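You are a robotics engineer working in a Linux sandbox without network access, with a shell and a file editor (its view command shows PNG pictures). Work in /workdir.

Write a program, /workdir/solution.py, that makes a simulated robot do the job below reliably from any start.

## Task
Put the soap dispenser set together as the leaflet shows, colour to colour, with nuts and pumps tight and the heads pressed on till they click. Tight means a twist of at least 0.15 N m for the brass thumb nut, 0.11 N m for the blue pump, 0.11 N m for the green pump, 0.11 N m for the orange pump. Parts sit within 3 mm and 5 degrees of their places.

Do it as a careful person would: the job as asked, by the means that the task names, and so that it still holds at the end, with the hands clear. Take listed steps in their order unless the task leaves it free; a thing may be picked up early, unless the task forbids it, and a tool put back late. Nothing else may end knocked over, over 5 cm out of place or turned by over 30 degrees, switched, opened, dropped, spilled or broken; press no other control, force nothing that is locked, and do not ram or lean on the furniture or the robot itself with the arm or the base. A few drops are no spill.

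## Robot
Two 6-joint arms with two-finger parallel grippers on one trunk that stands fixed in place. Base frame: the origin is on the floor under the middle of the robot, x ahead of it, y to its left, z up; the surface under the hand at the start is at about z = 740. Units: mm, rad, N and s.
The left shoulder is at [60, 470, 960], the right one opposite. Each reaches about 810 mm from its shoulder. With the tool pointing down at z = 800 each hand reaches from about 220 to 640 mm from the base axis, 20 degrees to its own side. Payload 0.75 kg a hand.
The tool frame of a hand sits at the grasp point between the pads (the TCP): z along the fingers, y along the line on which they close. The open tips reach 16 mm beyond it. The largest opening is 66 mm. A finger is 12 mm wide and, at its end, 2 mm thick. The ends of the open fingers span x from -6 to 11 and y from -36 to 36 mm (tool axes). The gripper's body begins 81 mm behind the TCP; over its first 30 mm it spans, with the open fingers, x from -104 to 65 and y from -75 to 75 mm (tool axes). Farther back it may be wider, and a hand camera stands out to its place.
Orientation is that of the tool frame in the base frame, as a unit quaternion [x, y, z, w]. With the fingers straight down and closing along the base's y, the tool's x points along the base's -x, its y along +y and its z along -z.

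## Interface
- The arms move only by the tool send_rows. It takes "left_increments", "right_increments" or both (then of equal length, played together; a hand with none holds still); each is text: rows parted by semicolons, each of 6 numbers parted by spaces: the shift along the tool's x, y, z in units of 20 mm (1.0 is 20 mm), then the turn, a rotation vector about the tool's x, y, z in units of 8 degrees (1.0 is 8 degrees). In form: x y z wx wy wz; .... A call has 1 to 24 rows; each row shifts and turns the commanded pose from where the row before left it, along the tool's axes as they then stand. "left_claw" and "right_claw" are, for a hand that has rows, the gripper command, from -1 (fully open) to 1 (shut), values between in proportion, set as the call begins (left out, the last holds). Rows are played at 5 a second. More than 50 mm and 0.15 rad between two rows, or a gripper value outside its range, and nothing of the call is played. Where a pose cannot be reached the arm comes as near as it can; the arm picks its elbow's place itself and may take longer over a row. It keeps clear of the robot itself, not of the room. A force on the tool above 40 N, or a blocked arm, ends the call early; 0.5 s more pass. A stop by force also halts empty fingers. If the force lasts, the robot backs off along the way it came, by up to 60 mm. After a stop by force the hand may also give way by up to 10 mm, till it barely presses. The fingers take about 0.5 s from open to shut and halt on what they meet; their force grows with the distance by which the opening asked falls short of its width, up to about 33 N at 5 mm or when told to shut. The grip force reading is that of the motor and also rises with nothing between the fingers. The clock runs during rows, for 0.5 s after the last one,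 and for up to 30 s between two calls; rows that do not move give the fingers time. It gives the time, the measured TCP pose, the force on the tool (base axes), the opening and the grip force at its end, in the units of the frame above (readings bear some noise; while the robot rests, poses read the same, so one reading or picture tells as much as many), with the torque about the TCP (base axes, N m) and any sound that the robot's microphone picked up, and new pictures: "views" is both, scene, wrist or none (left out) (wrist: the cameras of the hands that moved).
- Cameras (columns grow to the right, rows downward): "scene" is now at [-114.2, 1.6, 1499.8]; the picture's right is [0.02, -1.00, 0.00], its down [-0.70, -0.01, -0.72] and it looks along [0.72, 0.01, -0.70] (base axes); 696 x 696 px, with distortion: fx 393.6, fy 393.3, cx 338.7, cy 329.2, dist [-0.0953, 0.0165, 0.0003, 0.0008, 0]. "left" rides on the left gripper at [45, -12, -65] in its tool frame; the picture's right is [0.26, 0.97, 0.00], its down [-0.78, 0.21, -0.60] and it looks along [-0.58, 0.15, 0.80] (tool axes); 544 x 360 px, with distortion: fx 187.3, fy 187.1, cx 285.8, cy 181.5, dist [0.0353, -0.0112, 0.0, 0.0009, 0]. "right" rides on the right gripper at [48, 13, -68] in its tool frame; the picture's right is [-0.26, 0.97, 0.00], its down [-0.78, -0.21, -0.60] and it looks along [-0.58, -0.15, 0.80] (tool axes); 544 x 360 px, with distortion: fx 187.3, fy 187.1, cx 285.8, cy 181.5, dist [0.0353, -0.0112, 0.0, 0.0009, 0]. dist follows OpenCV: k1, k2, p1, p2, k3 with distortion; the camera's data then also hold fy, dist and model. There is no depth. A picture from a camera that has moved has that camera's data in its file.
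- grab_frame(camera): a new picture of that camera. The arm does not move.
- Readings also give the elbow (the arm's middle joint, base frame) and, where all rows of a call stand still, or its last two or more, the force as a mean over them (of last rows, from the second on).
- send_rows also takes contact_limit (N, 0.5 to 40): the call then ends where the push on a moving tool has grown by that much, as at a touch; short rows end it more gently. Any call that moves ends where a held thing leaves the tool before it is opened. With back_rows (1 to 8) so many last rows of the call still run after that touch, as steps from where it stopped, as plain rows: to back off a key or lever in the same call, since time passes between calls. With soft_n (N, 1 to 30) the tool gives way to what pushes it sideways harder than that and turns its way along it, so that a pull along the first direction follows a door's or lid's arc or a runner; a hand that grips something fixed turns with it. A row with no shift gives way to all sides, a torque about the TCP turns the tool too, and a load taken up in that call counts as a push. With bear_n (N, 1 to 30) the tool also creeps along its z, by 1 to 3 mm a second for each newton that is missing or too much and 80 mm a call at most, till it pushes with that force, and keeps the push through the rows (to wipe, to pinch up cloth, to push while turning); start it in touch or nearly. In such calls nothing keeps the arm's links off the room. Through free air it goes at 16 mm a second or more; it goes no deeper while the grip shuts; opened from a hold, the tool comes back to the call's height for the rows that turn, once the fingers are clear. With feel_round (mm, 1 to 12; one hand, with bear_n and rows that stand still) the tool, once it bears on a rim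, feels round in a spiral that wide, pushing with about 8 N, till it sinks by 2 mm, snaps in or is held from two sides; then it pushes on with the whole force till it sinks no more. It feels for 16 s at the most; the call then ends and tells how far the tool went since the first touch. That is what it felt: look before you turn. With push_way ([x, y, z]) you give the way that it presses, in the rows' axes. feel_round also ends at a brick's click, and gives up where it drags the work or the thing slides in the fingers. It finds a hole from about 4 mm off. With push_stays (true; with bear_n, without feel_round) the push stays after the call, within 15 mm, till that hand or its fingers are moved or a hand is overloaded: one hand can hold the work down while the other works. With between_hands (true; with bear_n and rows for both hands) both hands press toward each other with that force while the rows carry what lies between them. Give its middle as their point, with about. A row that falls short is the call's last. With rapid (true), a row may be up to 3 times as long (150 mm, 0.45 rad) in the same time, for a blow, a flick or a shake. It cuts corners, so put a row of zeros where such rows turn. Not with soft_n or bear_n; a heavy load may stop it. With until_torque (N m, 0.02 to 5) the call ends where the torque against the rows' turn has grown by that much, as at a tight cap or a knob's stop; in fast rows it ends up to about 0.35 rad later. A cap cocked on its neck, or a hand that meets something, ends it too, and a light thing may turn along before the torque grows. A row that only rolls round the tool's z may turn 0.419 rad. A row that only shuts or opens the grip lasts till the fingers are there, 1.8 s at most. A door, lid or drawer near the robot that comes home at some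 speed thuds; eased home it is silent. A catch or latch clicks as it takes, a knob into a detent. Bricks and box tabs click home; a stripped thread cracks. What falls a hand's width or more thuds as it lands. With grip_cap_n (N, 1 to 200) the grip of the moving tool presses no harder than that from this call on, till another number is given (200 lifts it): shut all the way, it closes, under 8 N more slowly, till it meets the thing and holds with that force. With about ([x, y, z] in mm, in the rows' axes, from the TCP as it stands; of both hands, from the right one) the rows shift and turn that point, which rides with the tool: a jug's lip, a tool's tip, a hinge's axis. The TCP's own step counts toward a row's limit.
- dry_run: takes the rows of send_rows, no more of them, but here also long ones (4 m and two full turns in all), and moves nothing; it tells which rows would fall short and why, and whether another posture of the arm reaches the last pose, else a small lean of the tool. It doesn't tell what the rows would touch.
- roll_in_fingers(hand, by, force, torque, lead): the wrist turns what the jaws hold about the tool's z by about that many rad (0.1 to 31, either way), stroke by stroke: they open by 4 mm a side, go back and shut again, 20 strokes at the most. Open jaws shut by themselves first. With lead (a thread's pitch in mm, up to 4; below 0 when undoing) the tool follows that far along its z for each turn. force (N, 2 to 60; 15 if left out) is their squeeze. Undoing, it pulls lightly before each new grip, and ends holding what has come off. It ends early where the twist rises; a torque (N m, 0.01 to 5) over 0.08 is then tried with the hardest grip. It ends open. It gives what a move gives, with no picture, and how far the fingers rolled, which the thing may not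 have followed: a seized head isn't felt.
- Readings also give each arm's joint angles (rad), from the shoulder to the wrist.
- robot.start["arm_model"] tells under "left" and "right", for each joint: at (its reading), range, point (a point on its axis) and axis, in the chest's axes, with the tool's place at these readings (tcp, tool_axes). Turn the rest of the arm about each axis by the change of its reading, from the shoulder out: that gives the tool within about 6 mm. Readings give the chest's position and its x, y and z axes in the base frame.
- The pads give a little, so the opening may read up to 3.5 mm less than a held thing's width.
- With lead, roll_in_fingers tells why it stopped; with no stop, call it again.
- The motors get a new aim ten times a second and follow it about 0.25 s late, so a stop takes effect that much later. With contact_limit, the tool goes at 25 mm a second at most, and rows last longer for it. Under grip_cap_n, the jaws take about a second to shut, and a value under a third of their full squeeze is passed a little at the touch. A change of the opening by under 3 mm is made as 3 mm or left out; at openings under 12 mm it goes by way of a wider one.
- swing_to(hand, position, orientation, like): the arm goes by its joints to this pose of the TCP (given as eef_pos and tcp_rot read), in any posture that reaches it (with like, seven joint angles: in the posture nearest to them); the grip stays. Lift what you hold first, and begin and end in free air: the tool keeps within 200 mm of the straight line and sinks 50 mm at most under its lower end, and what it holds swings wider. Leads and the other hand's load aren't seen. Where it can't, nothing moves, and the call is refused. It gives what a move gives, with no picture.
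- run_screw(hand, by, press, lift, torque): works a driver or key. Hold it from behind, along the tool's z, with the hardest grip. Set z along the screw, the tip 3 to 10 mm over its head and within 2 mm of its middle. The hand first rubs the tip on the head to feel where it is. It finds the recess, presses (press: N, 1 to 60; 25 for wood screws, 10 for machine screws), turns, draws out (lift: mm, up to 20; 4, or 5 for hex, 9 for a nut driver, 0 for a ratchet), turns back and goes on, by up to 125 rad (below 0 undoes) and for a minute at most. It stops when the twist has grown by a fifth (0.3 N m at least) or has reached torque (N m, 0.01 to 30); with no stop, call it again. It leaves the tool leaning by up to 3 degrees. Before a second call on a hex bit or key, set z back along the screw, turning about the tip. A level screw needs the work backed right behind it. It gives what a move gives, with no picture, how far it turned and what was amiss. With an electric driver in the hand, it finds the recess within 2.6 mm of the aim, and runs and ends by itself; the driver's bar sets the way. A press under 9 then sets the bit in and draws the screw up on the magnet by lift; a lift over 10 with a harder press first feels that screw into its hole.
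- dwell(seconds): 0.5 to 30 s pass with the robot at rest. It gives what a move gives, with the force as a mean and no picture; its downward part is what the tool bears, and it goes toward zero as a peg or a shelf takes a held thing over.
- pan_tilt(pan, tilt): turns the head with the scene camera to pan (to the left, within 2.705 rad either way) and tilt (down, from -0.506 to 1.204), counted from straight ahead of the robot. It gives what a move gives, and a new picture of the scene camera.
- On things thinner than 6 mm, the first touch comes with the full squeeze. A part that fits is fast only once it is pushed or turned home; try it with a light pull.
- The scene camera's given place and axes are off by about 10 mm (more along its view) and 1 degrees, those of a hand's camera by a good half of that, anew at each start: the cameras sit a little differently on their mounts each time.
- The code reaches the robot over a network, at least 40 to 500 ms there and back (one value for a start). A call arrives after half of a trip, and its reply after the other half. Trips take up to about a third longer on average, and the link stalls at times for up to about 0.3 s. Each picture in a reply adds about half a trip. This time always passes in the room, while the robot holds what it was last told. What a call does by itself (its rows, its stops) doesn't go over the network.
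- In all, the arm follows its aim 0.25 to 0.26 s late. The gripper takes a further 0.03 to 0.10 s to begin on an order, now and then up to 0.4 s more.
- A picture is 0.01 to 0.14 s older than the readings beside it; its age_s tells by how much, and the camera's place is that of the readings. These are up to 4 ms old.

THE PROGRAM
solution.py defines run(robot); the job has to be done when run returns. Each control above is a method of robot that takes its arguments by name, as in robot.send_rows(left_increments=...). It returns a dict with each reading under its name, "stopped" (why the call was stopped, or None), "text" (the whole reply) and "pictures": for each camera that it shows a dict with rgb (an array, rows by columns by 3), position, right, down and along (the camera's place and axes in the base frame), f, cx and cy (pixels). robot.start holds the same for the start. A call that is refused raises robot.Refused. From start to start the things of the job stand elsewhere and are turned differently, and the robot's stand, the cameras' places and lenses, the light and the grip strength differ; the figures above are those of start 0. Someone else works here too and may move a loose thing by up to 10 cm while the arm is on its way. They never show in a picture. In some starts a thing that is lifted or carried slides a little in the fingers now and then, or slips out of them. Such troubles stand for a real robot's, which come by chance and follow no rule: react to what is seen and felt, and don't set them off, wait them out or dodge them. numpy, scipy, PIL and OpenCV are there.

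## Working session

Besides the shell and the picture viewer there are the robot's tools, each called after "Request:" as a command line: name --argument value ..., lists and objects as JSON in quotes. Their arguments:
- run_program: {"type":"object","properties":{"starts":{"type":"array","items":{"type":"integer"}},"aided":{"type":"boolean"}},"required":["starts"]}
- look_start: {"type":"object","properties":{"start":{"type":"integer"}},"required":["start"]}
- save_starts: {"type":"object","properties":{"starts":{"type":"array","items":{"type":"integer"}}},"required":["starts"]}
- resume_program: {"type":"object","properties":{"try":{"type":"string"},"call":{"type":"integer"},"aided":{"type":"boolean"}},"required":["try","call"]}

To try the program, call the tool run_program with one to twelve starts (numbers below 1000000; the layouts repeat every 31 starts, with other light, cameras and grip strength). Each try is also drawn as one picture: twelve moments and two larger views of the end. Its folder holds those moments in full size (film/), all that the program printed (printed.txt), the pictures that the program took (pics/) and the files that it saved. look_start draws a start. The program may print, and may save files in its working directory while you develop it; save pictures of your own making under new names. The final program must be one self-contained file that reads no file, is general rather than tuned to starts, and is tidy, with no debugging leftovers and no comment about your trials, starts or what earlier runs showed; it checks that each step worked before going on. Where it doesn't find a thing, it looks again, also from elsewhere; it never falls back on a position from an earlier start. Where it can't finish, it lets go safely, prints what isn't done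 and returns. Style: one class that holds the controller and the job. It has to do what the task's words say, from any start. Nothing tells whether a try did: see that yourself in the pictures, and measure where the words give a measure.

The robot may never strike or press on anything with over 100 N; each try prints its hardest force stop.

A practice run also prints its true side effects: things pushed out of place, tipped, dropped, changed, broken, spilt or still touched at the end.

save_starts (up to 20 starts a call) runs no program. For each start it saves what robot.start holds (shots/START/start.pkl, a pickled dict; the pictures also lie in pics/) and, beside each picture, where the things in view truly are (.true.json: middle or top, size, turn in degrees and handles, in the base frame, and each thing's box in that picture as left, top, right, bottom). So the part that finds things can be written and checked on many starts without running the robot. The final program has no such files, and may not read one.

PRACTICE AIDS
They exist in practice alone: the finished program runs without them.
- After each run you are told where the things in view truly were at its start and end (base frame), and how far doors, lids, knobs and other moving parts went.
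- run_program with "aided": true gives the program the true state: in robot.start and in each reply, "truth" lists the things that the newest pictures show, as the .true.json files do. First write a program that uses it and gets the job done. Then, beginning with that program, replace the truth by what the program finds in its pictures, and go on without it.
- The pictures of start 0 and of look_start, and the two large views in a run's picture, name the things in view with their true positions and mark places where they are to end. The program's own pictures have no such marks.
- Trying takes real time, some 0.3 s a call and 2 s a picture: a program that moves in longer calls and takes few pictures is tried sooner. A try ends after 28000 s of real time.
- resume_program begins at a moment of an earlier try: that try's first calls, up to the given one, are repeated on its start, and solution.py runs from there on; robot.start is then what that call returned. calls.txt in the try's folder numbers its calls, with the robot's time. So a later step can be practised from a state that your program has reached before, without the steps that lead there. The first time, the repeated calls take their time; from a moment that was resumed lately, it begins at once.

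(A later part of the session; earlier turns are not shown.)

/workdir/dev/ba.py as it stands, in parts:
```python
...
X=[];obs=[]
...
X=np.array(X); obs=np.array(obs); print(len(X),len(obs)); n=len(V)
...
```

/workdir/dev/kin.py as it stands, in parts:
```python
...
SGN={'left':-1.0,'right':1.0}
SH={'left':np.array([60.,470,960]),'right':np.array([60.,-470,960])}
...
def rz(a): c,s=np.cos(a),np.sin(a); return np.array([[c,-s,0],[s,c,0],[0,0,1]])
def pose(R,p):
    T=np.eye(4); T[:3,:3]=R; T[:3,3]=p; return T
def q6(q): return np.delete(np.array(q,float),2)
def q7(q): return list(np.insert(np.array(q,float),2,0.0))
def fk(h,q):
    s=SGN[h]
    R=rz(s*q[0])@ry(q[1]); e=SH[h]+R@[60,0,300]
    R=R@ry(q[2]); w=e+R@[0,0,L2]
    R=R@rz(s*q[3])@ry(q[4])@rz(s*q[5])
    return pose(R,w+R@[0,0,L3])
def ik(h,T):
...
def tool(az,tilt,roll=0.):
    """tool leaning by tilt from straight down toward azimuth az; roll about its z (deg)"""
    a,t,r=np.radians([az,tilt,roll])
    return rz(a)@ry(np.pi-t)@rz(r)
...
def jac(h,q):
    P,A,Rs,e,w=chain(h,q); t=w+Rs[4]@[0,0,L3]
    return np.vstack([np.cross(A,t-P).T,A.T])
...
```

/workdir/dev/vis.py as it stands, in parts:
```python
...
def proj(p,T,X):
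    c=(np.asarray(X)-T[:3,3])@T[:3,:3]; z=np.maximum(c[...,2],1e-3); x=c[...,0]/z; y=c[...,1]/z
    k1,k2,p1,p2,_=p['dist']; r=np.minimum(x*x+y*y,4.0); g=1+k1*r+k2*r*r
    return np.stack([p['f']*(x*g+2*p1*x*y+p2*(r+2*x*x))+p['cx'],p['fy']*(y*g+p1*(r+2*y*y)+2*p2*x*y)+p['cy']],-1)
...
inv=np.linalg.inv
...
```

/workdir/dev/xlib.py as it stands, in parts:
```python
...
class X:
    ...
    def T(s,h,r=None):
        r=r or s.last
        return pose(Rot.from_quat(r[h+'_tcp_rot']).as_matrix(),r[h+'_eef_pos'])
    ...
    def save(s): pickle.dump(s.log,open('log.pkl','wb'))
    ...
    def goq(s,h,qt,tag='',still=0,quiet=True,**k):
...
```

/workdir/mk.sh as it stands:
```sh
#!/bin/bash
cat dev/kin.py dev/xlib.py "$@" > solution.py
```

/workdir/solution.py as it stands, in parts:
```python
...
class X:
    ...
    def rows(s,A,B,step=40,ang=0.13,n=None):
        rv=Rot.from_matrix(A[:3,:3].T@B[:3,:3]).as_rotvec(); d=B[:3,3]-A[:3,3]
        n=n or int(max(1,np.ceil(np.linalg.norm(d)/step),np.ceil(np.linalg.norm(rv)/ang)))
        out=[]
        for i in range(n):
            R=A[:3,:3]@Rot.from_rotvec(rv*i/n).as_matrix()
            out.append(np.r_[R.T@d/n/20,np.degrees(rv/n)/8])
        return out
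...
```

```bash
cd /workdir
cat > dev/e3.py <<'E'
def run(robot):
    x=X(robot); rng=np.random.default_rng(1)
    try:
        h='left'
        q0=ik(h,pose(tool(-45,30),[480,120,950]))[0]
        x.goq(h,q0,'s',still=2)
        for i in range(4): x.goq(h,q0,'hold',still=1)
        q=q0.copy()
        for d in [1]*14+[-1]*22+[1]*16:
            q=q+d*np.array([.002,.004,.004,.003,.003,.003])
            x.goq(h,q,'step')
        for i in range(3): x.goq(h,q,'hold',still=3)
        for i in range(16):
            q=q0+rng.normal(0,.06,6); x.goq(h,q,'big')
            x.goq(h,q,'hold',still=1)
    finally: x.save()
E
./mk.sh dev/e3.py
```

```text
(no output)
```

Request:
run_program --starts '[3]'

```text
start 3: the program ran to its end; ended at 83 s after 92 calls; force stops 0; side effects: none; picture: runs/006_start3/film.png
truly, at the start (base frame, mm): neck bar middle [359.0, -2.0, 759.0], turned -85.0 degrees; blue dispenser bottle middle [385.0, 362.0, 800.0], turned 165.0 degrees; green dispenser bottle middle [291.0, 230.0, 800.0], turned -59.0 degrees; orange dispenser bottle middle [440.0, 453.0, 800.0], turned 100.0 degrees; brass thumb nut middle [561.0, 63.0, 748.0], turned -33.0 degrees; brass thumb nut middle [682.0, 298.0, 748.0], turned -1.0 degrees; blue pump middle [467.0, -445.0, 754.0], turned 159.0 degrees; blue pump head middle [312.0, -312.0, 751.0], turned 105.0 degrees; green pump middle [244.0, -137.0, 754.0], turned -105.0 degrees; green pump head middle [581.0, -299.0, 751.0], turned 99.0 degrees; orange pump middle [448.0, -371.0, 758.0], turned 114.0 degrees; orange pump head middle [358.0, -211.0, 751.0], turned 98.0 degrees; bar rest middle [359.0, -2.0, 748.0], turned -85.0 degrees; dispenser stand middle [468.0, 0.0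, 803.0], turned -90.0 degrees; peg board middle [347.0, -324.0, 752.0], turned -88.0 degrees; pump holder middle [490.0, -335.0, 794.0], turned -86.0 degrees
truly, at the end (base frame, mm): neck bar middle [359.0, -2.0, 759.0], turned -85.0 degrees; blue dispenser bottle middle [385.0, 362.0, 800.0], turned 165.0 degrees; green dispenser bottle middle [291.0, 230.0, 800.0], turned -59.0 degrees; orange dispenser bottle middle [440.0, 453.0, 800.0], turned 100.0 degrees; brass thumb nut middle [561.0, 63.0, 748.0], turned -33.0 degrees; brass thumb nut middle [682.0, 298.0, 748.0], turned -1.0 degrees; blue pump middle [467.0, -445.0, 754.0], turned 159.0 degrees; blue pump head middle [312.0, -312.0, 751.0], turned 105.0 degrees; green pump middle [244.0, -137.0, 754.0], turned -105.0 degrees; green pump head middle [581.0, -299.0, 751.0], turned 99.0 degrees; orange pump middle [448.0, -371.0, 758.0], turned 114.0 degrees; orange pump head middle [358.0, -211.0, 751.0], turned 98.0 degrees; dispenser stand middle [468.0, 0.0, 803.0], turned -90.0 degrees; bar rest middle [359.0, -2.0, 748.0], turned -85.0 degrees; leaflet middle [762.0, 11.0, 873.0], turned -86.0 degrees; peg board middle [347.0, -324.0, 752.0], turned -88.0 degrees
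```

```bash
cd /workdir; python3 - <<'E'
import sys; sys.path.insert(0,'/workdir/dev')
from vis import *
np.set_printoptions(suppress=True,linewidth=170,precision=0)
L=pickle.load(open('runs/006_start3/log.pkl','rb'))
pq=None
for i,d in enumerate(L[1:]):
    q=q6(d['left_joint angles']); tau=jac('left',q).T@np.r_[np.array(d['left_wrist_force'])/1000,d['left_ft_torque']]
    if i<78 and (d['tag']!='step' or i%2): print(d['tag'],d['time'],'dcmd',(d['qt']-d['q0'])*1000,'err',(q-d['qt'])*1000,'tau',tau*100)
E
```

```text
s 2.6 dcmd [ -248.     5.   402.    82.  -945. -1077.] err [ 4. -4. -0. -3.  4. 11.] tau [  -7. -100. -181.   -3.  -79.   -4.]
hold 3.6 dcmd [ 0.  0.  0. -0.  0. -0.] err [ 4. -4.  1. -3.  4. 11.] tau [ -11. -123. -216.    1.  -96.   -2.]
hold 4.6 dcmd [ 0.  0.  0. -0.  0.  0.] err [ 4. -4.  1. -3.  4. 11.] tau [  34. -118. -194.    7.  -83.   -3.]
hold 5.5 dcmd [ 0.  0.  0. -0.  0.  0.] err [ 4. -4.  1. -3.  4. 11.] tau [  21.  -77. -168.    3.  -79.   -2.]
hold 6.5 dcmd [ 0.  0.  0. -0.  0.  0.] err [ 4. -4.  1. -1.  4. 11.] tau [  30. -124. -176.    6.  -70.   -3.]
step 7.3 dcmd [2. 4. 4. 3. 3. 3.] err [ 2. -8.  4.  1.  1.  6.] tau [-39. -14.  93. -16.  52.  -2.]
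step 8.9 dcmd [2. 4. 4. 3. 3. 3.] err [ 0. -7. -4.  2.  3.  2.] tau [ -23. -121.  -46.  -20.  -10.  -11.]
step 10.5 dcmd [2. 4. 4. 3. 3. 3.] err [-4. -5. -3.  5.  6. -4.] tau [-34.  10. 187. -20. 107.  -6.]
step 12.1 dcmd [2. 4. 4. 3. 3. 3.] err [ -5.  -7.  -4.  11.  -0. -10.] tau [  10. -117.  -59.   -6.  -13.   -7.]
step 13.6 dcmd [2. 4. 4. 3. 3. 3.] err [-5. -5. -8.  7.  3. -8.] tau [  28. -125.  -85.   -4.  -27.  -11.]
step 15.2 dcmd [2. 4. 4. 3. 3. 3.] err [-4. -8. -9.  6. -0. -1.] tau [   6. -133. -134.   15.  -58.    4.]
step 16.8 dcmd [2. 4. 4. 3. 3. 3.] err [ -3.  -3. -14.   2.   3.  -0.] tau [ -22. -136.  -79.  -13.  -24.   -7.]
step 18.4 dcmd [-2. -4. -4. -3. -3. -3.] err [  1.   2. -10.   4.  12.   3.] tau [ 21. -73.  -3.   2.   6.  -3.]
step 19.9 dcmd [-2. -4. -4. -3. -3. -3.] err [ 3. 10. -2.  6.  2. -0.] tau [  26.  -32. -132.   14.  -64.    3.]
step 21.5 dcmd [-2. -4. -4. -3. -3. -3.] err [ 2. 18.  4. 10.  1. -2.] tau [ 25. 158. -90.   9. -94.   1.]
step 23.1 dcmd [-2. -4. -4. -3. -3. -3.] err [ 2. 17.  5.  9.  5.  2.] tau [-30. 160.  -3.   6. -39.  10.]
step 24.7 dcmd [-2. -4. -4. -3. -3. -3.] err [ 3. 20.  6.  8.  6.  4.] tau [-13. 314. 176.   2.  24.  10.]
step 26.4 dcmd [-2. -4. -4. -3. -3. -3.] err [ 3. 19.  7.  7.  7.  7.] tau [  3. 251.  95.   2.  -0.   2.]
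step 27.9 dcmd [-2. -4. -4. -3. -3. -3.] err [ 2. 17. 13.  8. -1. -1.] tau [-13. 256.  94.  -7. -15.  -1.]
step 29.6 dcmd [-2. -4. -4. -3. -3. -3.] err [ 1. 18. 14. 14.  5. -4.] tau [ 60. 232. 121.  12.  24.   0.]
step 31.2 dcmd [-2. -4. -4. -3. -3. -3.] err [ 3. 19.  8. 10. -0. -0.] tau [ 10. 189.  48.   7. -17.   5.]
step 32.8 dcmd [-2. -4. -4. -3. -3. -3.] err [ 0. 20.  9. 11.  6. -4.] tau [ 32. 303. 168.  13.  35.   5.]
step 34.4 dcmd [-2. -4. -4. -3. -3. -3.] err [ 0. 23.  1.  8. 11. -2.] tau [ 39. 320. 216.  14.  50.   7.]
step 35.9 dcmd [2. 4. 4. 3. 3. 3.] err [ -3.  19.  -4.  11.  -0. -12.] tau [  28.  120. -132.   -2. -125.   -6.]
step 37.5 dcmd [2. 4. 4. 3. 3. 3.] err [-4. 11. -8.  7.  1. -2.] tau [ -13.   15. -185.  -11. -137.   -8.]
step 39.1 dcmd [2. 4. 4. 3. 3. 3.] err [ -2.   3. -11.   1.   7.   2.] tau [ 21. -55. -14.  -4.  -4.  -6.]
step 40.7 dcmd [2. 4. 4. 3. 3. 3.] err [-3. -5. -9. -1.  3. -2.] tau [  20. -141.  -63.   -5.  -10.  -10.]
step 42.2 dcmd [2. 4. 4. 3. 3. 3.] err [ -7.  -8.  -3.  10.   1. -12.] tau [ -44. -154. -149.  -18.  -66.   -9.]
step 43.8 dcmd [2. 4. 4. 3. 3. 3.] err [-4. -7. -7.  6.  3. -9.] tau [ -44. -195. -173.  -17.  -58.  -10.]
step 45.4 dcmd [2. 4. 4. 3. 3. 3.] err [-4. -8. -5.  3.  4. -4.] tau [  29. -133.  -44.   -2.    1.   -8.]
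step 47.0 dcmd [2. 4. 4. 3. 3. 3.] err [-1. -9. -0.  6. -3. -2.] tau [  -4. -115. -127.   11.  -55.    5.]
hold 49.1 dcmd [0. 0. 0. 0. 0. 0.] err [-3. -8. -1.  3. -0. -3.] tau [  40. -101.    0.   -4.   21.  -11.]
hold 50.5 dcmd [0. 0. 0. 0. 0. 0.] err [-3. -6. -1.  3. -0. -3.] tau [  3. -93.   4. -11.  18.  -8.]
hold 51.9 dcmd [0. 0. 0. 0. 0. 0.] err [-3. -6. -1.  3. -0. -3.] tau [-36. -91.   1. -15.  16.  -4.]
big 52.7 dcmd [   5.   17.  -12. -102.   30.    3.] err [-2. -7.  9. 18. -1. -4.] tau [-29.  63. 329.   2. 189.  11.]
hold 53.7 dcmd [ 0.  0. -0.  0.  0. -0.] err [-2. -7.  8. 18. -1. -8.] tau [  9.  45. 291.  12. 168.   8.]
big 54.7 dcmd [-53. -14.   2.  96. -53.   6.] err [-1.  8.  6.  4. -2. -7.] tau [-10.   1. -90. -11. -48.  -7.]
hold 55.7 dcmd [ 0.  0.  0.  0. -0. -0.] err [-1.  7.  6.  5. -4. -7.] tau [  25.   -4. -119.    4.  -62.   -3.]
big 56.7 dcmd [-12. -45. -51.  18.   1. -50.] err [-2. 22. 15.  7. -5. -6.] tau [ 30. 312. 189. -11.  27.  -7.]
hold 57.7 dcmd [-0.  0. -0.  0. -0.  0.] err [-2. 22. 15.  7. -3. -6.] tau [ -0. 314. 198. -16.  32.  -4.]
big 58.5 dcmd [ -3.  -6.  29. -52.  75.  78.] err [ -1.  21.  -3.  17.  -6. -15.] tau [ -28.  -19. -341.   13. -235.    7.]
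hold 59.5 dcmd [ 0. -0.  0. -0.  0.  0.] err [ -1.  21.  -3.  15.  -6. -12.] tau [ -19.   51. -263.   12. -201.    5.]
big 60.7 dcmd [-116.  -98.  -11.   -9.  -65.  -47.] err [-2. 22.  8. 15.  8. -5.] tau [-33. 287. 174.  -4.  45.   4.]
hold 61.7 dcmd [ 0.  0.  0. -0. -0.  0.] err [-2. 20.  6. 15.  8. -5.] tau [-19. 251. 124.   0.  21.   5.]
big 63.3 dcmd [290.  47. -12. 148.  26.  27.] err [ -4.  -8.   6.   5.   6. -12.] tau [ 20.  93. 337. -28. 186.  -7.]
hold 64.3 dcmd [ 0. -0. -0. -0.  0.  0.] err [ -4.  -8.   6.   5.   6. -12.] tau [ 56.   5. 234. -12. 152.  -8.]
big 65.5 dcmd [-158.  -32.   33. -116. -112.  -81.] err [-3. 17. -7. 11. 12. -1.] tau [ -30.   25. -232.   11. -147.    8.]
hold 66.5 dcmd [-0. -0.  0.  0.  0. -0.] err [-3. 17. -7. 11. 10. -2.] tau [  32.   49. -189.   13. -124.   -0.]
big 67.2 dcmd [ 27.  42. -16.  -1.  76.  11.] err [  4. -11.   9.   5.  -4.  -1.] tau [-15.   0. 175. -14. 101.  -4.]
hold 68.2 dcmd [ 0. -0. -0. -0.  0. -0.] err [  4. -10.   9.   5.   2.  -1.] tau [ 42.  -5. 199.  -8. 121. -10.]
big 69.2 dcmd [ 40. 110.  25. -55.  42.   0.] err [ -0. -15.   3.  13.  -6.  -6.] tau [ -38. -192. -172.   -4.  -68.    2.]
hold 70.2 dcmd [-0.  0.  0. -0. -0.  0.] err [ -0. -13.   3.  13.  -6.  -6.] tau [  63. -188. -149.   32.  -48.    8.]
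```

```bash
cd /workdir; python3 - <<'E'
import sys; sys.path.insert(0,'/workdir/dev')
from vis import *
np.set_printoptions(suppress=True,linewidth=200,precision=0)
L=pickle.load(open('runs/006_start3/log.pkl','rb'))
S=[d for d in L[1:] if d['tag']=='step']
Q=np.array([q6(d['left_joint angles']) for d in S]); T=np.array([d['qt'] for d in S])
for j in range(6): print('dq',j,np.round(np.diff(Q[:,j])*1000).astype(int).tolist())
E=np.array([np.r_[np.array(d['left_eef_pos'])-d['cmd']['left'][:3,3],1000*(Rot.from_quat(d['left_tcp_rot'])*Rot.from_matrix(d['cmd']['left'][:3,:3]).inv()).as_rotvec()] for d in S])
E[:,:3]=E[:,:3]@rz(np.radians(-40)); E[:,3:]=E[:,3:]@rz(np.radians(-40))
for j in range(6): print('cart',j,np.round(E[:,j]).astype(int).tolist())
E
```

```text
dq 0 [0, 2, 0, 0, 1, 2, 2, 2, 1, 4, 2, 3, 4, 0, 0, -2, -4, -1, -4, 0, -2, -1, 0, -4, -2, -3, -5, 0, -2, 0, -5, -2, -4, 0, -3, 0, 0, 3, 4, 2, 0, 3, 0, 0, 5, 2, 2, 2, 3, 4, 0]
dq 1 [6, 3, 0, 10, 4, 2, 3, 7, 4, 1, 6, 7, 5, 0, 0, 0, 0, 0, -2, -7, -3, -2, -7, -2, -7, -3, -4, -3, -2, -5, -2, -5, -4, -1, -2, -2, 0, 0, 0, 0, 0, 0, 4, 1, 7, 2, 4, 3, 5, 2, 5]
dq 2 [0, 0, 9, 0, 0, 7, 4, 0, 3, 4, 3, 0, 4, 0, 0, 0, -2, 0, -5, -2, 0, -7, 0, -7, 0, -2, -7, 0, -12, -2, -5, -2, -5, -11, -3, -2, 0, 4, 3, 2, 2, 8, 6, 8, 4, 0, 7, 3, 6, 7, 3]
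dq 3 [4, 3, 5, 4, 2, 10, 2, 0, 9, -4, 2, 0, 2, 0, -2, -2, -2, 0, -1, -6, 0, -7, -7, 0, 0, -5, 0, 0, -3, -7, -4, -1, -4, -5, 0, 3, 0, 2, -2, 2, 2, 2, 14, 3, 0, 2, 3, 0, 9, 0, 0]
dq 4 [7, 1, -3, 12, 0, 0, 0, 9, 0, 3, 4, 5, 5, 4, -4, -12, 3, -10, 5, -7, -2, -3, -5, 0, -5, -9, 5, -5, -4, -7, 4, -4, -1, 0, -2, -9, 5, 2, 5, 7, 4, -2, 0, 4, 8, 0, 0, 7, -1, 0, 6]
dq 5 [2, 0, 0, 0, 0, 0, 5, 3, 2, 11, 1, 6, 3, 0, -2, -7, -5, -3, -2, 0, -4, 0, 0, -3, -7, -7, -7, -2, -2, 0, -3, -7, -4, 0, -5, -5, 10, 6, 8, 2, 0, 2, -4, 0, 7, 2, 9, 2, 1, 7, 2]
cart 0 [-1, -1, 1, 0, -1, 1, 1, 2, 2, 3, 3, 3, 3, 4, 1, 0, 0, -3, -2, -4, -3, -5, -4, -4, -4, -4, -4, -4, -5, -3, -3, -3, -3, -4, -2, -2, 1, 2, 2, 2, 1, 2, 1, 2, 1, 0, 1, 1, 1, 1, 1, 1]
cart 1 [-1, -1, 0, 1, 1, 2, 1, 1, 2, 1, 1, 2, 1, 0, -2, -3, -2, -3, -3, -2, -2, -3, -3, -3, -3, -3, -3, -1, -3, -3, -3, -2, -2, -1, -2, -1, 0, 1, 1, 0, 1, 2, 2, 1, 3, 1, 1, 1, 2, 0, 0, 1]
cart 2 [3, 4, 5, 6, 3, 5, 6, 6, 5, 6, 8, 7, 7, 7, 2, -1, -4, -8, -10, -13, -11, -13, -13, -13, -13, -13, -14, -14, -15, -14, -13, -16, -15, -15, -14, -15, -9, -5, -3, 0, 2, 5, 6, 6, 6, 4, 6, 6, 6, 5, 6, 5]
cart 3 [-4, -2, -3, -3, -3, -2, -6, -4, -2, -8, -4, -3, -2, -1, -6, -6, -7, -6, -8, -11, -9, -12, -9, -7, -11, -11, -9, -10, -14, -14, -11, -10, -10, -10, -9, -10, -5, -5, -5, -5, -1, 2, 3, -4, -4, -3, -1, -3, -2, -5, -4, 1]
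cart 4 [-4, -3, -11, -15, -2, -10, -15, -15, -13, -16, -20, -17, -14, -14, -1, 7, 9, 21, 20, 32, 28, 33, 31, 29, 31, 31, 26, 32, 34, 29, 25, 34, 33, 34, 34, 35, 15, 8, 2, -1, -2, -7, -10, -16, -11, -4, -12, -13, -10, -13, -16, -10]
cart 5 [5, 2, 2, 2, 1, 1, 0, 3, 1, 3, 5, 4, 2, 0, 2, 2, -1, 0, -1, 4, 2, 5, 3, 3, 2, 4, 0, 0, 0, 1, 1, 1, -1, -2, -1, -2, -3, 3, 6, 4, 3, 2, -1, 1, 0, -1, -5, 4, 0, 2, 2, 2]
```

```bash
cd /workdir
cat > dev/ortho.py <<'E'
from vis import *
def ortho(V,o,a,b,na,nb,res,M=None,stat=np.nanmedian):
    A,B=np.meshgrid(np.arange(na[0],na[1],res),np.arange(nb[0],nb[1],res)); X=np.array(o)+A[...,None]*a+B[...,None]*np.array(b)
    out=[]
    for v in V:
        uv=proj(v['p'],v['T'],X).astype('f4'); im=cv2.remap(v['p']['rgb'][...,::-1].copy(),uv[...,0],uv[...,1],cv2.INTER_CUBIC).astype('f4')
        ok=(uv[...,0]>0)&(uv[...,0]<543)&(uv[...,1]>0)&(uv[...,1]<359)
        if M: ok&=cv2.remap(M[v['h']],uv[...,0],uv[...,1],0)==0
        im[~ok]=np.nan; out.append(im)
    im=np.nan_to_num(stat(out,0)); im=(255*(im.clip(0,255)/255)**.6).astype('uint8')
    for x in range(int(np.ceil(na[0]/10))*10,int(na[1]),10):
        u=int((x-na[0])/res); cv2.line(im,(u,0),(u,8),(0,0,255)); 
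        if x%20==0: cv2.putText(im,str(x),(u-8,20),0,.35,(0,0,255))
    for x in range(int(np.ceil(nb[0]/10))*10,int(nb[1]),10):
        u=int((x-nb[0])/res); cv2.line(im,(0,u),(8,u),(0,0,255)); cv2.putText(im,str(x),(10,u+4),0,.35,(0,0,255))
    return im
E
cd dev; python3 - <<'E' 2>/dev/null
from ortho import *
V,X=pickle.load(open('../runs/005_start2/ba.pkl','rb'))
M={h:cv2.dilate((np.percentile([v['g'] for v in V if v['h']==h],85,axis=0)<75).astype('uint8'),np.ones((7,7))) for h in SGN}
V=[v for v in V if np.sqrt(np.trace(v['cov'][:3,:3]))<.62]
Y=np.array([0,1.,0])
a=ortho(V,[468,50,770],Y,[1,0,0],(-170,170),(-50,50),.2,M)
b=ortho(V,[313,50,762],Y,[1,0,0],(-170,170),(-35,35),.2,M)
F=[v for v in V if v['T'][0,3]<370]; print(len(F))
c=ortho(F,[468-42.5,50,740],Y,[0,0,-1],(-170,170),(-40,5),.2,M)
d=ortho(F,[468,50,740],Y,[0,0,-1],(-170,170),(-135,-80),.2,M)
cv2.imwrite('../v/m.png',np.vstack([a,b,c,d]))
E
```

```text
20
```

View /workdir/v/m.png

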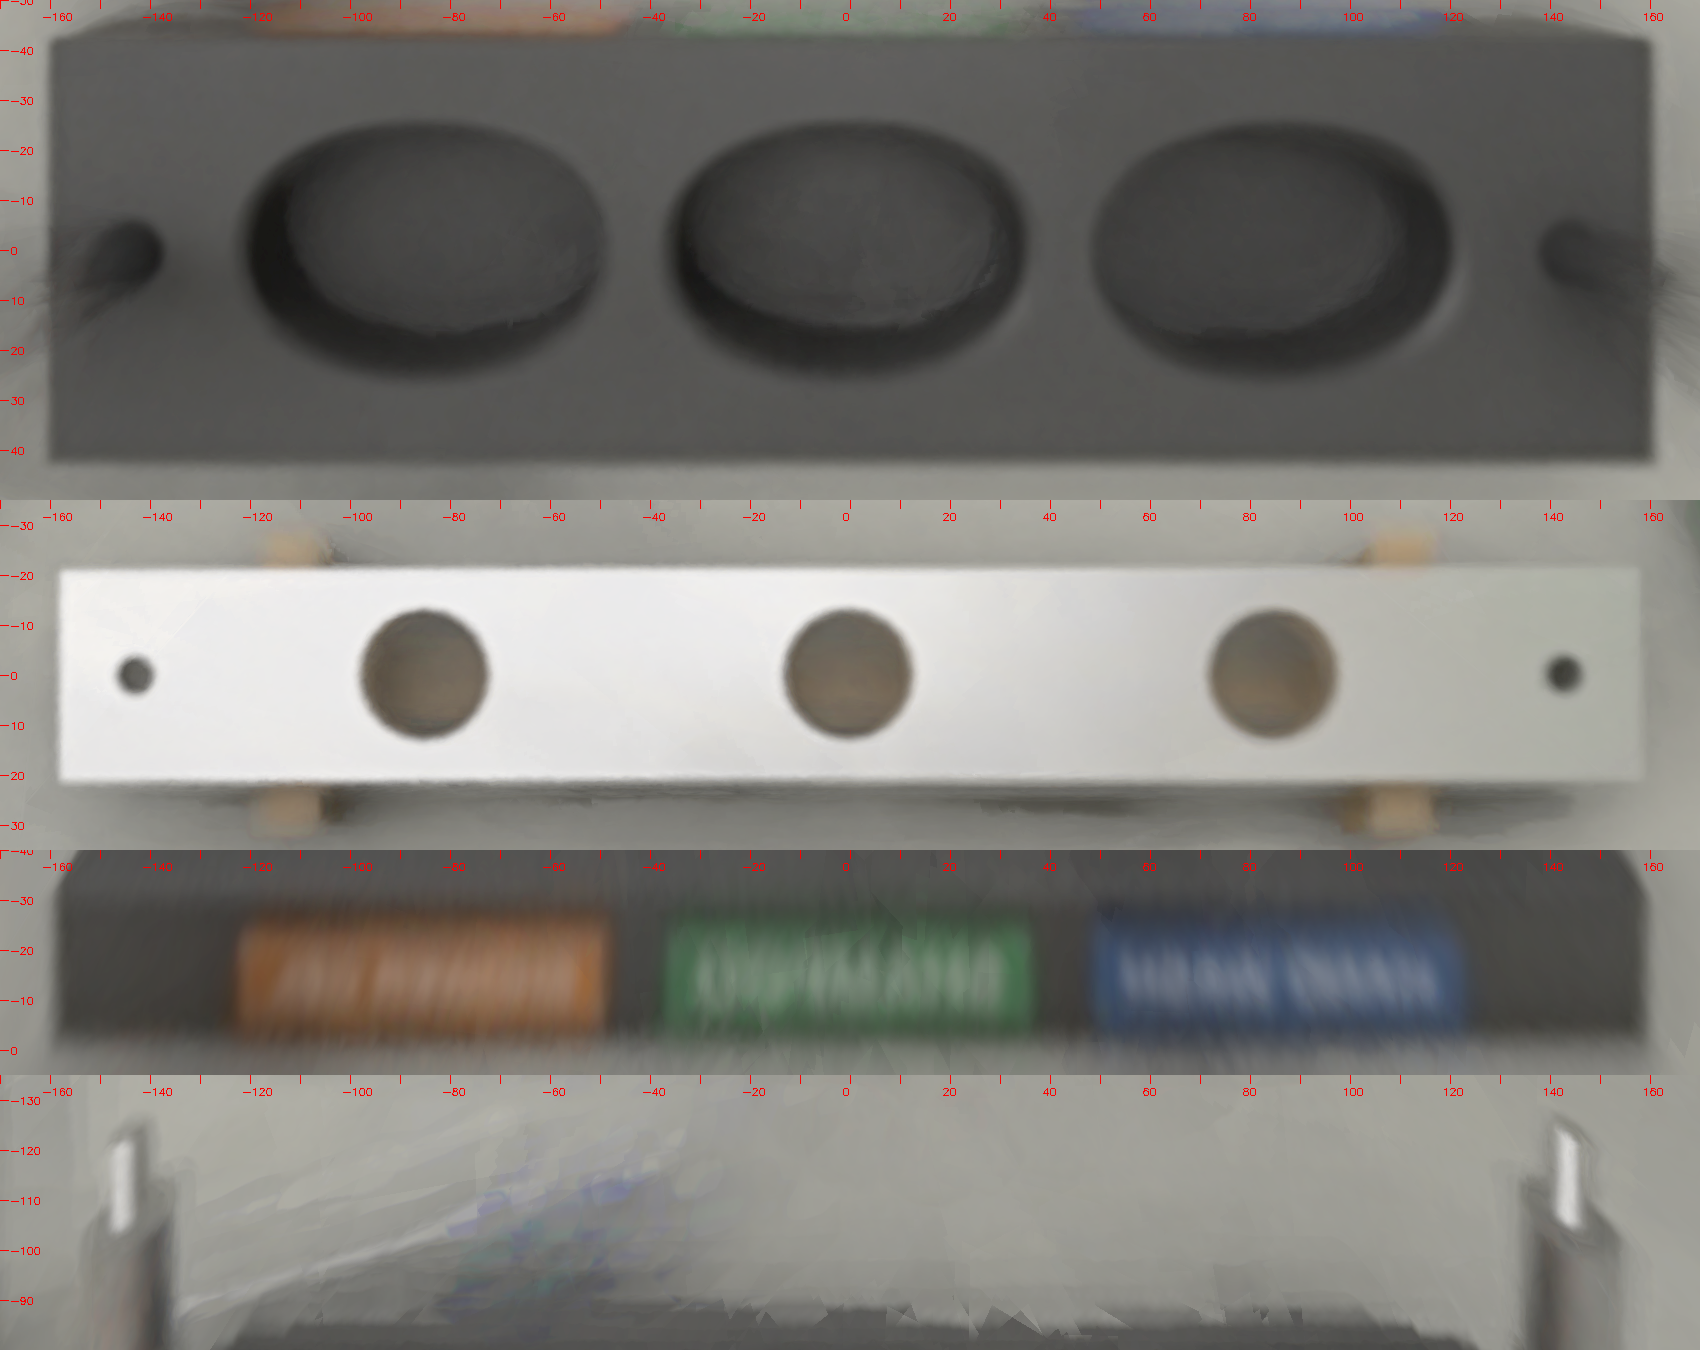

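```bash
cd /workdir
cat > dev/getcal.py <<'E'
import sys; sys.path.insert(0,'/workdir/dev')
from vis import *
out={}
for s in (2,3):
  V,X=pickle.load(open(f'/workdir/runs/005_start{s}/ba.pkl','rb'))
  for h in SGN:
    W=[v for v in V if v['h']==h and np.sqrt(np.trace(v['cov'][:3,:3]))<.62]
    M0=np.mean([inv(fk(h,v['q']))@v['T0'] for v in W],0); u,_,vt=np.linalg.svd(M0[:3,:3]); M0[:3,:3]=u@vt
    res=lambda x:np.array([lg(inv(v['T'])@ex(np.r_[x[12:14],0,0,0,0])@fk(h,v['q']+x[6:12])@M0@ex(x[:6]))*[1,1,1,200,200,200] for v in W])
    r=least_squares(lambda x:np.r_[res(x).ravel(),x/np.r_[[10]*3,[.006]*3,[.03]*6,[.3]*2]*.5],np.zeros(14),loss='soft_l1')
    M=M0@ex(r.x[:6]); out[s,h]=(r.x[6:12].round(5).tolist(),lg(M).round(5).tolist()); print(s,h,lg(M0).round(3),lg(M).round(3),np.degrees(r.x[6:12]).round(2))
open('/workdir/dev/cal.py','w').write('CAL='+repr(out)+'\n')
E
python3 dev/getcal.py
cat > dev/ctl.py <<'E'
import pickle, time
np.set_printoptions(suppress=True,linewidth=200,precision=1)
inv=np.linalg.inv
def ex(v): return pose(Rot.from_rotvec(v[3:6]).as_matrix(),v[:3])
def lg(T): return np.r_[T[:3,3],Rot.from_matrix(T[:3,:3]).as_rotvec()]
def sh(T,d): T=T.copy(); T[:3,3]+=d; return T
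LAG=np.array([.002,.014,.007,.002,.003,.002])
class C:
    def __init__(s,robot,start):
        s.r=robot; s.last=robot.start; s.log=[]
        s.off={h:np.array(CAL[start,h][0]) for h in SGN}; s.mount={h:ex(np.array(CAL[start,h][1])) for h in SGN}
        s.aim={h:s.qr(h) for h in SGN}; s.lag={h:np.zeros(6) for h in SGN}; s.goal={h:s.q(h) for h in SGN}; s.bias={h:np.zeros(6) for h in SGN}
        s.rec('start',robot.start)
    def qr(s,h): return q6(s.last[h+'_joint angles'])
    def q(s,h): return s.qr(h)+s.off[h]
    def T(s,h): return fk(h,s.q(h))
    def rec(s,tag,r):
        if 'left_eef_pos' in r: s.last=r
        d={k:v for k,v in r.items() if k!='arm_model'}; d['tag']=tag; d['Q']={h:s.q(h) for h in SGN}; d['mount']=s.mount; d['goal']=dict(s.goal); d['gap']={h:s.last[h+'_finger_gap'] for h in SGN}
        for c,p in (r.get('pictures') or {}).items():
            if c in SGN: p['T']=s.T(c)@s.mount[c]
        s.log.append(d); return r
    def save(s): pickle.dump(s.log,open('log.pkl','wb'))
    def say(s,h,tag):
        r=s.last; G=fk(h,s.goal[h]); T=s.T(h); tq=np.array(r[h+'_ft_torque'])
        extra=[l for l in r['text'].split('\n') if not l.startswith(('left_','right_','chest','head pan','time','left joints','right joints'))]
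        print('%5.1f'%r['time'],h[0],tag,T[:3,3],'e',T[:3,3]-G[:3,3],np.degrees(Rot.from_matrix(T[:3,:3]@G[:3,:3].T).as_rotvec()),'F',np.array(r[h+'_wrist_force']),'tz %.2f'%(tq@T[:3,2]),'gap',r[h+'_finger_gap'],r[h+'_finger_force'],r['stopped'] or '',*extra)
    def send(s,h,aims,tag='',claw=None,**k):
        P=[fk(h,a) for a in [s.aim[h]]+aims]; rows=[lg(inv(a)@b)/np.r_[[20]*3,[np.radians(8)]*3] for a,b in zip(P,P[1:])]
        if claw is not None: k[h+'_claw']=claw
        while rows:
            kk=dict(k)
            if len(rows)>24: kk.pop('views',None)
            r=s.r.send_rows(**{h+'_increments':'; '.join(' '.join('%.5f'%v for v in a) for a in rows[:24])},**kk); rows=rows[24:]; s.rec(tag,r)
        s.aim[h]=aims[-1]
        return r
    def play(s,h,qs,tag='',still=0,**k):
        aims=[]
        for q in qs:
            s.lag[h]=np.clip(s.lag[h]+10*(q-s.goal[h]),-LAG,LAG); s.goal[h]=q; aims.append(q-s.off[h]+s.lag[h]+s.bias[h])
        return s.send(h,aims+[aims[-1]]*still,tag,**k)
    def near(s,h,T,q=None):
        c=ik(h,T); q=s.goal[h] if q is None else q
        if not c: raise RuntimeError('no ik '+str(T[:3,3]))
        return min(c,key=lambda a:np.abs(a-q).sum())
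    def line(s,h,B,tag='',step=25,ang=.1,**k):
        A=fk(h,s.goal[h]); rv=Rot.from_matrix(A[:3,:3].T@B[:3,:3]).as_rotvec(); d=B[:3,3]-A[:3,3]
        n=int(max(1,np.ceil(np.linalg.norm(d)/step),np.ceil(np.linalg.norm(rv)/ang))); qs=[s.goal[h]]
        for i in range(1,n+1): qs.append(s.near(h,pose(A[:3,:3]@Rot.from_rotvec(rv*i/n).as_matrix(),A[:3,3]+d*i/n),qs[-1]))
        r=s.play(h,qs[1:],tag,**k)
        if tag: s.say(h,tag)
        return r
    def swing(s,h,B,tag='',like=None):
        q=s.near(h,B,like) if B.ndim==2 else B
        s.lag[h]=np.clip(s.lag[h]+10*(q-s.goal[h]),-LAG,LAG); s.goal[h]=q; s.bias[h]=np.zeros(6); s.aim[h]=q-s.off[h]+s.lag[h]; A=fk(h,s.aim[h])
        r=s.r.swing_to(hand=h,position=[float(v) for v in A[:3,3]],orientation=[float(v) for v in Rot.from_matrix(A[:3,:3]).as_quat()],like=[float(v) for v in q7(s.aim[h])])
        s.rec(tag,r)
        if tag: s.say(h,tag)
        return r
    def settle(s,h,tol=.8,tries=6,tag=''):
        G=fk(h,s.goal[h]); hist=[]
        for i in range(tries+1):
            e=s.goal[h]-s.q(h); d=s.T(h)[:3,3]-G[:3,3]; hist.append(round(float(np.linalg.norm(d*[1,1,.6])),1))
            if hist[-1]<tol or i==tries: break
            new=np.clip(e/.002,-1,1)*LAG
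            moving=(np.sign(e)==np.sign(s.lag[h]))|(np.abs(s.lag[h])<LAG*.5)
            s.bias[h]=s.bias[h]+np.clip(e,-.01,.01)*.5
            s.lag[h]=new
            s.send(h,[s.goal[h]-s.off[h]+s.lag[h]+s.bias[h]],'settle')
        if tag: s.say(h,tag+str(hist))
    def grip(s,h,gap,tag='',n=1,**k):
        r=s.send(h,[s.aim[h]]*n,tag,claw=float(np.clip(1-2*gap/66,-1,1)),**k)
        if tag: s.say(h,tag)
        return r
    def shot(s,cam,tag=''): return s.rec(tag,s.r.grab_frame(camera=cam))
    def truth(s,name,r=None): return [t for t in (r or s.r.start)['truth'] if t['name']==name]
def lookat(h,c,dist,az,tilt,roll,M):
    R=tool(az,tilt,roll); return pose(R,np.array(c)-R@M[:3,2]*dist-R@M[:3,3])
def azof(h,p): return np.degrees(np.arctan2(p[1]-SH[h][1],p[0]-60))
E
cat > mk.sh <<'E'
#!/bin/bash
cat dev/kin.py dev/cal.py dev/ctl.py "$@" > solution.py
E
cat > dev/e4.py <<'E'
def run(robot):
    st=2 if abs(robot.start['left_eef_pos'][0]-403.5)<1 else 3
    x=C(robot,st); L,R='left','right'
    try:
        for h in SGN:
            x.swing(h,pose(tool(SGN[h]*10,0),[330,-SGN[h]*400,1050]),'park'); x.settle(h,tag='settle')
        for h in SGN:
            x.swing(h,pose(tool(0,90),[560,-SGN[h]*400,1050]),'wall'); x.settle(h,tag='settle')
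            for g in (66,52,38,24,12,0): x.grip(h,g,n=2); x.shot(h,'gap')
            x.grip(h,66)
            x.swing(h,pose(tool(SGN[h]*10,0),[330,-SGN[h]*400,1050]))
        if st==3:
            x.swing(R,lookat(R,[400,0,1030],230,90,54,0,x.mount[R]),'obs')
            x.grip(L,30)
            for roll in (-135,-90,-45,0,45,90,135,170):
                x.swing(L,pose(tool(-54,0,roll),[400,0,980]),'roll'); x.shot(R,'gripper')
            x.swing(L,pose(tool(-10,0),[330,400,1050])); x.grip(L,66)
            x.swing(R,pose(tool(10,0),[330,-400,1050]))
    finally: x.save()
E
./mk.sh dev/e4.py
```

```text
2 left [ 47.807 -12.054 -67.654  -0.545  -0.419   1.264] [ 50.852  -9.475 -67.338  -0.538  -0.42    1.262] [ 0.82  0.19 -0.26 -2.55  0.61  1.76]
2 right [ 47.774  12.752 -68.66   -0.448  -0.582   1.761] [ 39.906   9.772 -62.18   -0.444  -0.578   1.762] [ 0.41 -0.36  0.25 -0.83 -0.53 -1.25]
3 left [ 47.992 -12.399 -67.144  -0.543  -0.419   1.263] [ 46.942 -15.526 -72.217  -0.552  -0.412   1.264] [-0.41 -0.39  0.8   1.27 -1.51  0.93]
3 right [ 47.852  12.696 -68.795  -0.449  -0.584   1.759] [ 47.408  19.018 -67.315  -0.448  -0.578   1.76 ] [-0.37 -0.5   0.64  1.04 -1.88 -1.19]
```

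Request:
run_program --starts '[2,3]' --aided true

```text
start 2: the program ran to its end; ended at 64 s after 51 calls; force stops 0; side effects: none; picture: runs/007_start2/film.png
truly, at the start (base frame, mm): neck bar middle [313.0, 50.0, 759.0], turned -90.0 degrees; blue dispenser bottle middle [396.0, 351.0, 800.0], turned 3.0 degrees; green dispenser bottle middle [271.0, 261.0, 800.0], turned -144.0 degrees; orange dispenser bottle middle [270.0, 388.0, 800.0], turned 152.0 degrees; brass thumb nut middle [453.0, 451.0, 748.0], turned -121.0 degrees; brass thumb nut middle [612.0, 96.0, 748.0], turned 17.0 degrees; blue pump middle [545.0, -73.0, 754.0], turned -104.0 degrees; blue pump head middle [264.0, -304.0, 751.0], turned -155.0 degrees; green pump middle [229.0, -151.0, 746.0], turned 72.0 degrees; green pump head middle [408.0, -236.0, 751.0], turned 3.0 degrees; orange pump middle [378.0, -113.0, 755.0], turned -130.0 degrees; orange pump head middle [386.0, 111.0, 751.0], turned -102.0 degrees; pump holder middle [488.0, -270.0, 794.0], turned -90.0 degrees; peg board middle [348.0, -260.0, 752.0], turned -90.0 degrees; dispenser stand middle [468.0, 50.0, 803.0], turned -90.0 degrees; bar rest middle [313.0, 50.0, 748.0], turned -90.0 degrees
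truly, at the end (base frame, mm): neck bar middle [313.0, 50.0, 759.0], turned -90.0 degrees; blue dispenser bottle middle [396.0, 351.0, 800.0], turned 3.0 degrees; green dispenser bottle middle [271.0, 261.0, 800.0], turned -144.0 degrees; orange dispenser bottle middle [270.0, 388.0, 800.0], turned 152.0 degrees; brass thumb nut middle [453.0, 451.0, 748.0], turned -121.0 degrees; brass thumb nut middle [612.0, 96.0, 748.0], turned 17.0 degrees; blue pump middle [545.0, -73.0, 754.0], turned -104.0 degrees; blue pump head middle [264.0, -304.0, 751.0], turned -155.0 degrees; green pump middle [229.0, -151.0, 746.0], turned 72.0 degrees; green pump head middle [408.0, -236.0, 751.0], turned 3.0 degrees; orange pump middle [378.0, -113.0, 755.0], turned -130.0 degrees; orange pump head middle [386.0, 111.0, 751.0], turned -102.0 degrees; peg board middle [348.0, -260.0, 752.0], turned -90.0 degrees; pump holder middle [488.0, -270.0, 794.0], turned -90.0 degrees
  1.5 l park [ 329.4  399.8 1047.4] e [-0.6 -0.2 -2.6] [0.2 0.6 0.1] F [ 7.6 -2.1  2.4] tz -0.02 gap 66.0 0.1 
  7.8 l settle[1.7, 1.3, 0.9, 1.1, 2.2, 0.9, 1.3] [ 330.6  400.5 1048.3] e [ 0.6  0.5 -1.7] [ 0.2  0.2 -0.1] F [-0.4 -0.4  3.6] tz 0.03 gap 66.0 0.2 
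  9.6 r park [ 329.7 -400.7 1047.6] e [-0.3 -0.7 -2.4] [-0.2  0.4 -0.1] F [7.9 1.3 2.9] tz -0.01 gap 66.0 0.1 
 12.7 r settle[1.7, 1.9, 1.5, 0.5] [ 329.9 -399.9 1049.3] e [-0.1  0.1 -0.7] [ 0.1  0.1 -0. ] F [-3.8 -0.8 -4.4] tz -0.04 gap 66.0 0.1 
 16.3 l wall [ 559.9  399.4 1036.8] e [ -0.1  -0.6 -13.2] [ 0.3  1.7 -0.2] F [1.  0.1 4.5] tz 0.00 gap 66.0 0.1 
 20.6 l settle[7.9, 3.4, 2.0, 1.9, 0.5] [ 560.2  399.6 1050.4] e [ 0.2 -0.4  0.4] [-0.1  0.  -0.1] F [ 5.2 -0.1 -2.2] tz 0.01 gap 66.0 0.1 
 41.0 r wall [ 560.8 -399.5 1037.4] e [  0.8   0.5 -12.6] [-0.3  1.9  0.1] F [1.5 0.  5. ] tz -0.05 gap 66.0 0.0 
 47.3 r settle[7.6, 2.6, 1.5, 0.9, 0.9, 1.1, 1.0] [ 560.2 -401.  1049.9] e [ 0.2 -1.  -0.1] [ 0.2  0.1 -0.1] F [-6.1 -1.2  2.3] tz -0.00 gap 66.0 0.0

start 3: the program crashed; ended at 50 s after 49 calls; force stops 0; side effects: none; picture: runs/007_start3/film.png
truly, at the start (base frame, mm): neck bar middle [359.0, -2.0, 759.0], turned -85.0 degrees; blue dispenser bottle middle [385.0, 362.0, 800.0], turned 165.0 degrees; green dispenser bottle middle [291.0, 230.0, 800.0], turned -59.0 degrees; orange dispenser bottle middle [440.0, 453.0, 800.0], turned 100.0 degrees; brass thumb nut middle [561.0, 63.0, 748.0], turned -33.0 degrees; brass thumb nut middle [682.0, 298.0, 748.0], turned -1.0 degrees; blue pump middle [467.0, -445.0, 754.0], turned 159.0 degrees; blue pump head middle [312.0, -312.0, 751.0], turned 105.0 degrees; green pump middle [244.0, -137.0, 754.0], turned -105.0 degrees; green pump head middle [581.0, -299.0, 751.0], turned 99.0 degrees; orange pump middle [448.0, -371.0, 758.0], turned 114.0 degrees; orange pump head middle [358.0, -211.0, 751.0], turned 98.0 degrees; bar rest middle [359.0, -2.0, 748.0], turned -85.0 degrees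; dispenser stand middle [468.0, 0.0, 803.0], turned -90.0 degrees; peg board middle [347.0, -324.0, 752.0], turned -88.0 degrees; pump holder middle [490.0, -335.0, 794.0], turned -86.0 degrees
truly, at the end (base frame, mm): neck bar middle [359.0, -2.0, 759.0], turned -85.0 degrees; blue dispenser bottle middle [385.0, 362.0, 800.0], turned 165.0 degrees; green dispenser bottle middle [291.0, 230.0, 800.0], turned -59.0 degrees; orange dispenser bottle middle [440.0, 453.0, 800.0], turned 100.0 degrees; brass thumb nut middle [561.0, 63.0, 748.0], turned -33.0 degrees; brass thumb nut middle [682.0, 298.0, 748.0], turned -1.0 degrees; blue pump middle [467.0, -445.0, 754.0], turned 159.0 degrees; blue pump head middle [312.0, -312.0, 751.0], turned 105.0 degrees; green pump middle [244.0, -137.0, 754.0], turned -105.0 degrees; orange pump middle [448.0, -371.0, 758.0], turned 114.0 degrees; orange pump head middle [358.0, -211.0, 751.0], turned 98.0 degrees; bar rest middle [359.0, -2.0, 748.0], turned -85.0 degrees; dispenser stand middle [468.0, 0.0, 803.0], turned -90.0 degrees; peg board middle [347.0, -324.0, 752.0], turned -88.0 degrees; pump holder middle [490.0, -335.0, 794.0], turned -86.0 degrees
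  1.6 l park [ 329.2  400.  1047.8] e [-0.8  0.  -2.2] [0.1 0.3 0.1] F [ 7.  -1.8  3. ] tz -0.02 gap 66.0 0.0 
  4.0 l settle[1.5, 2.5, 1.4, 0.1] [ 330.1  400.  1049.9] e [ 0.1  0.  -0.1] [0.1 0.  0.1] F [-2.1  0.9 -4.1] tz 0.03 gap 66.0 0.0 
  5.7 r park [ 329.2 -401.4 1048.3] e [-0.8 -1.4 -1.7] [-0.3  0.4 -0. ] F [6.6 2.1 3.3] tz -0.01 gap 66.0 0.0 
  8.2 r settle[1.9, 1.4, 1.9, 0.6] [ 329.4 -399.9 1050. ] e [-0.6  0.1  0. ] [0.1 0.  0. ] F [-0.3  0.3 -3.9] tz 0.03 gap 66.0 0.1 
 11.5 l wall [ 560.5  400.5 1037.4] e [  0.5   0.5 -12.6] [0.3 1.6 0.1] F [1.3 0.3 3.9] tz 0.06 gap 66.0 0.0 
 16.2 l settle[7.6, 3.4, 1.5, 1.2, 0.9, 0.9, 1.1] [ 560.1  399.5 1048.3] e [ 0.1 -0.5 -1.7] [ 0.2  0.4 -0.2] F [ 1.9 -1.  -2.8] tz -0.08 gap 66.0 0.0 
 32.0 r wall [ 560.1 -399.6 1036.5] e [  0.1   0.4 -13.5] [-0.3  1.9  0. ] F [0.7 1.2 4.2] tz 0.02 gap 66.0 0.2 
 34.3 r settle[8.1, 2.9, 1.9, 0.7] [ 560.7 -399.9 1050.1] e [0.7 0.1 0.1] [-0.1  0.   0.1] F [-2.6 -0.3 -2.3] tz 0.04 gap 66.0 0.1 
 48.6 r obs [ 383.3 -146.1 1018.3] e [ -1.2  -1.  -12.4] [-1.3  1.3  0.1] F [-7.3 -4.7 -0.9] tz -0.05 gap 66.0 0.0 
Traceback (most recent call last):
  File "solution.py", line 149, in run
    x.swing(L,pose(tool(-54,0,roll),[400,0,980]),'roll'); x.shot(R,'gripper')
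    ~~~~~~~^^^^^^^^^^^^^^^^^^^^^^^^^^^^^^^^^^^^^^^^^^^^^
  File "solution.py", line 108, in swing
    q=s.near(h,B,like) if B.ndim==2 else B
      ~~~~~~^^^^^^^^^^
  File "solution.py", line 98, in near
    if not c: raise RuntimeError('no ik '+str(T[:3,3]))
              ^^^^^^^^^^^^^^^^^^^^^^^^^^^^^^^^^^^^^^^^^
RuntimeError: no ik [400.   0. 980.]
```

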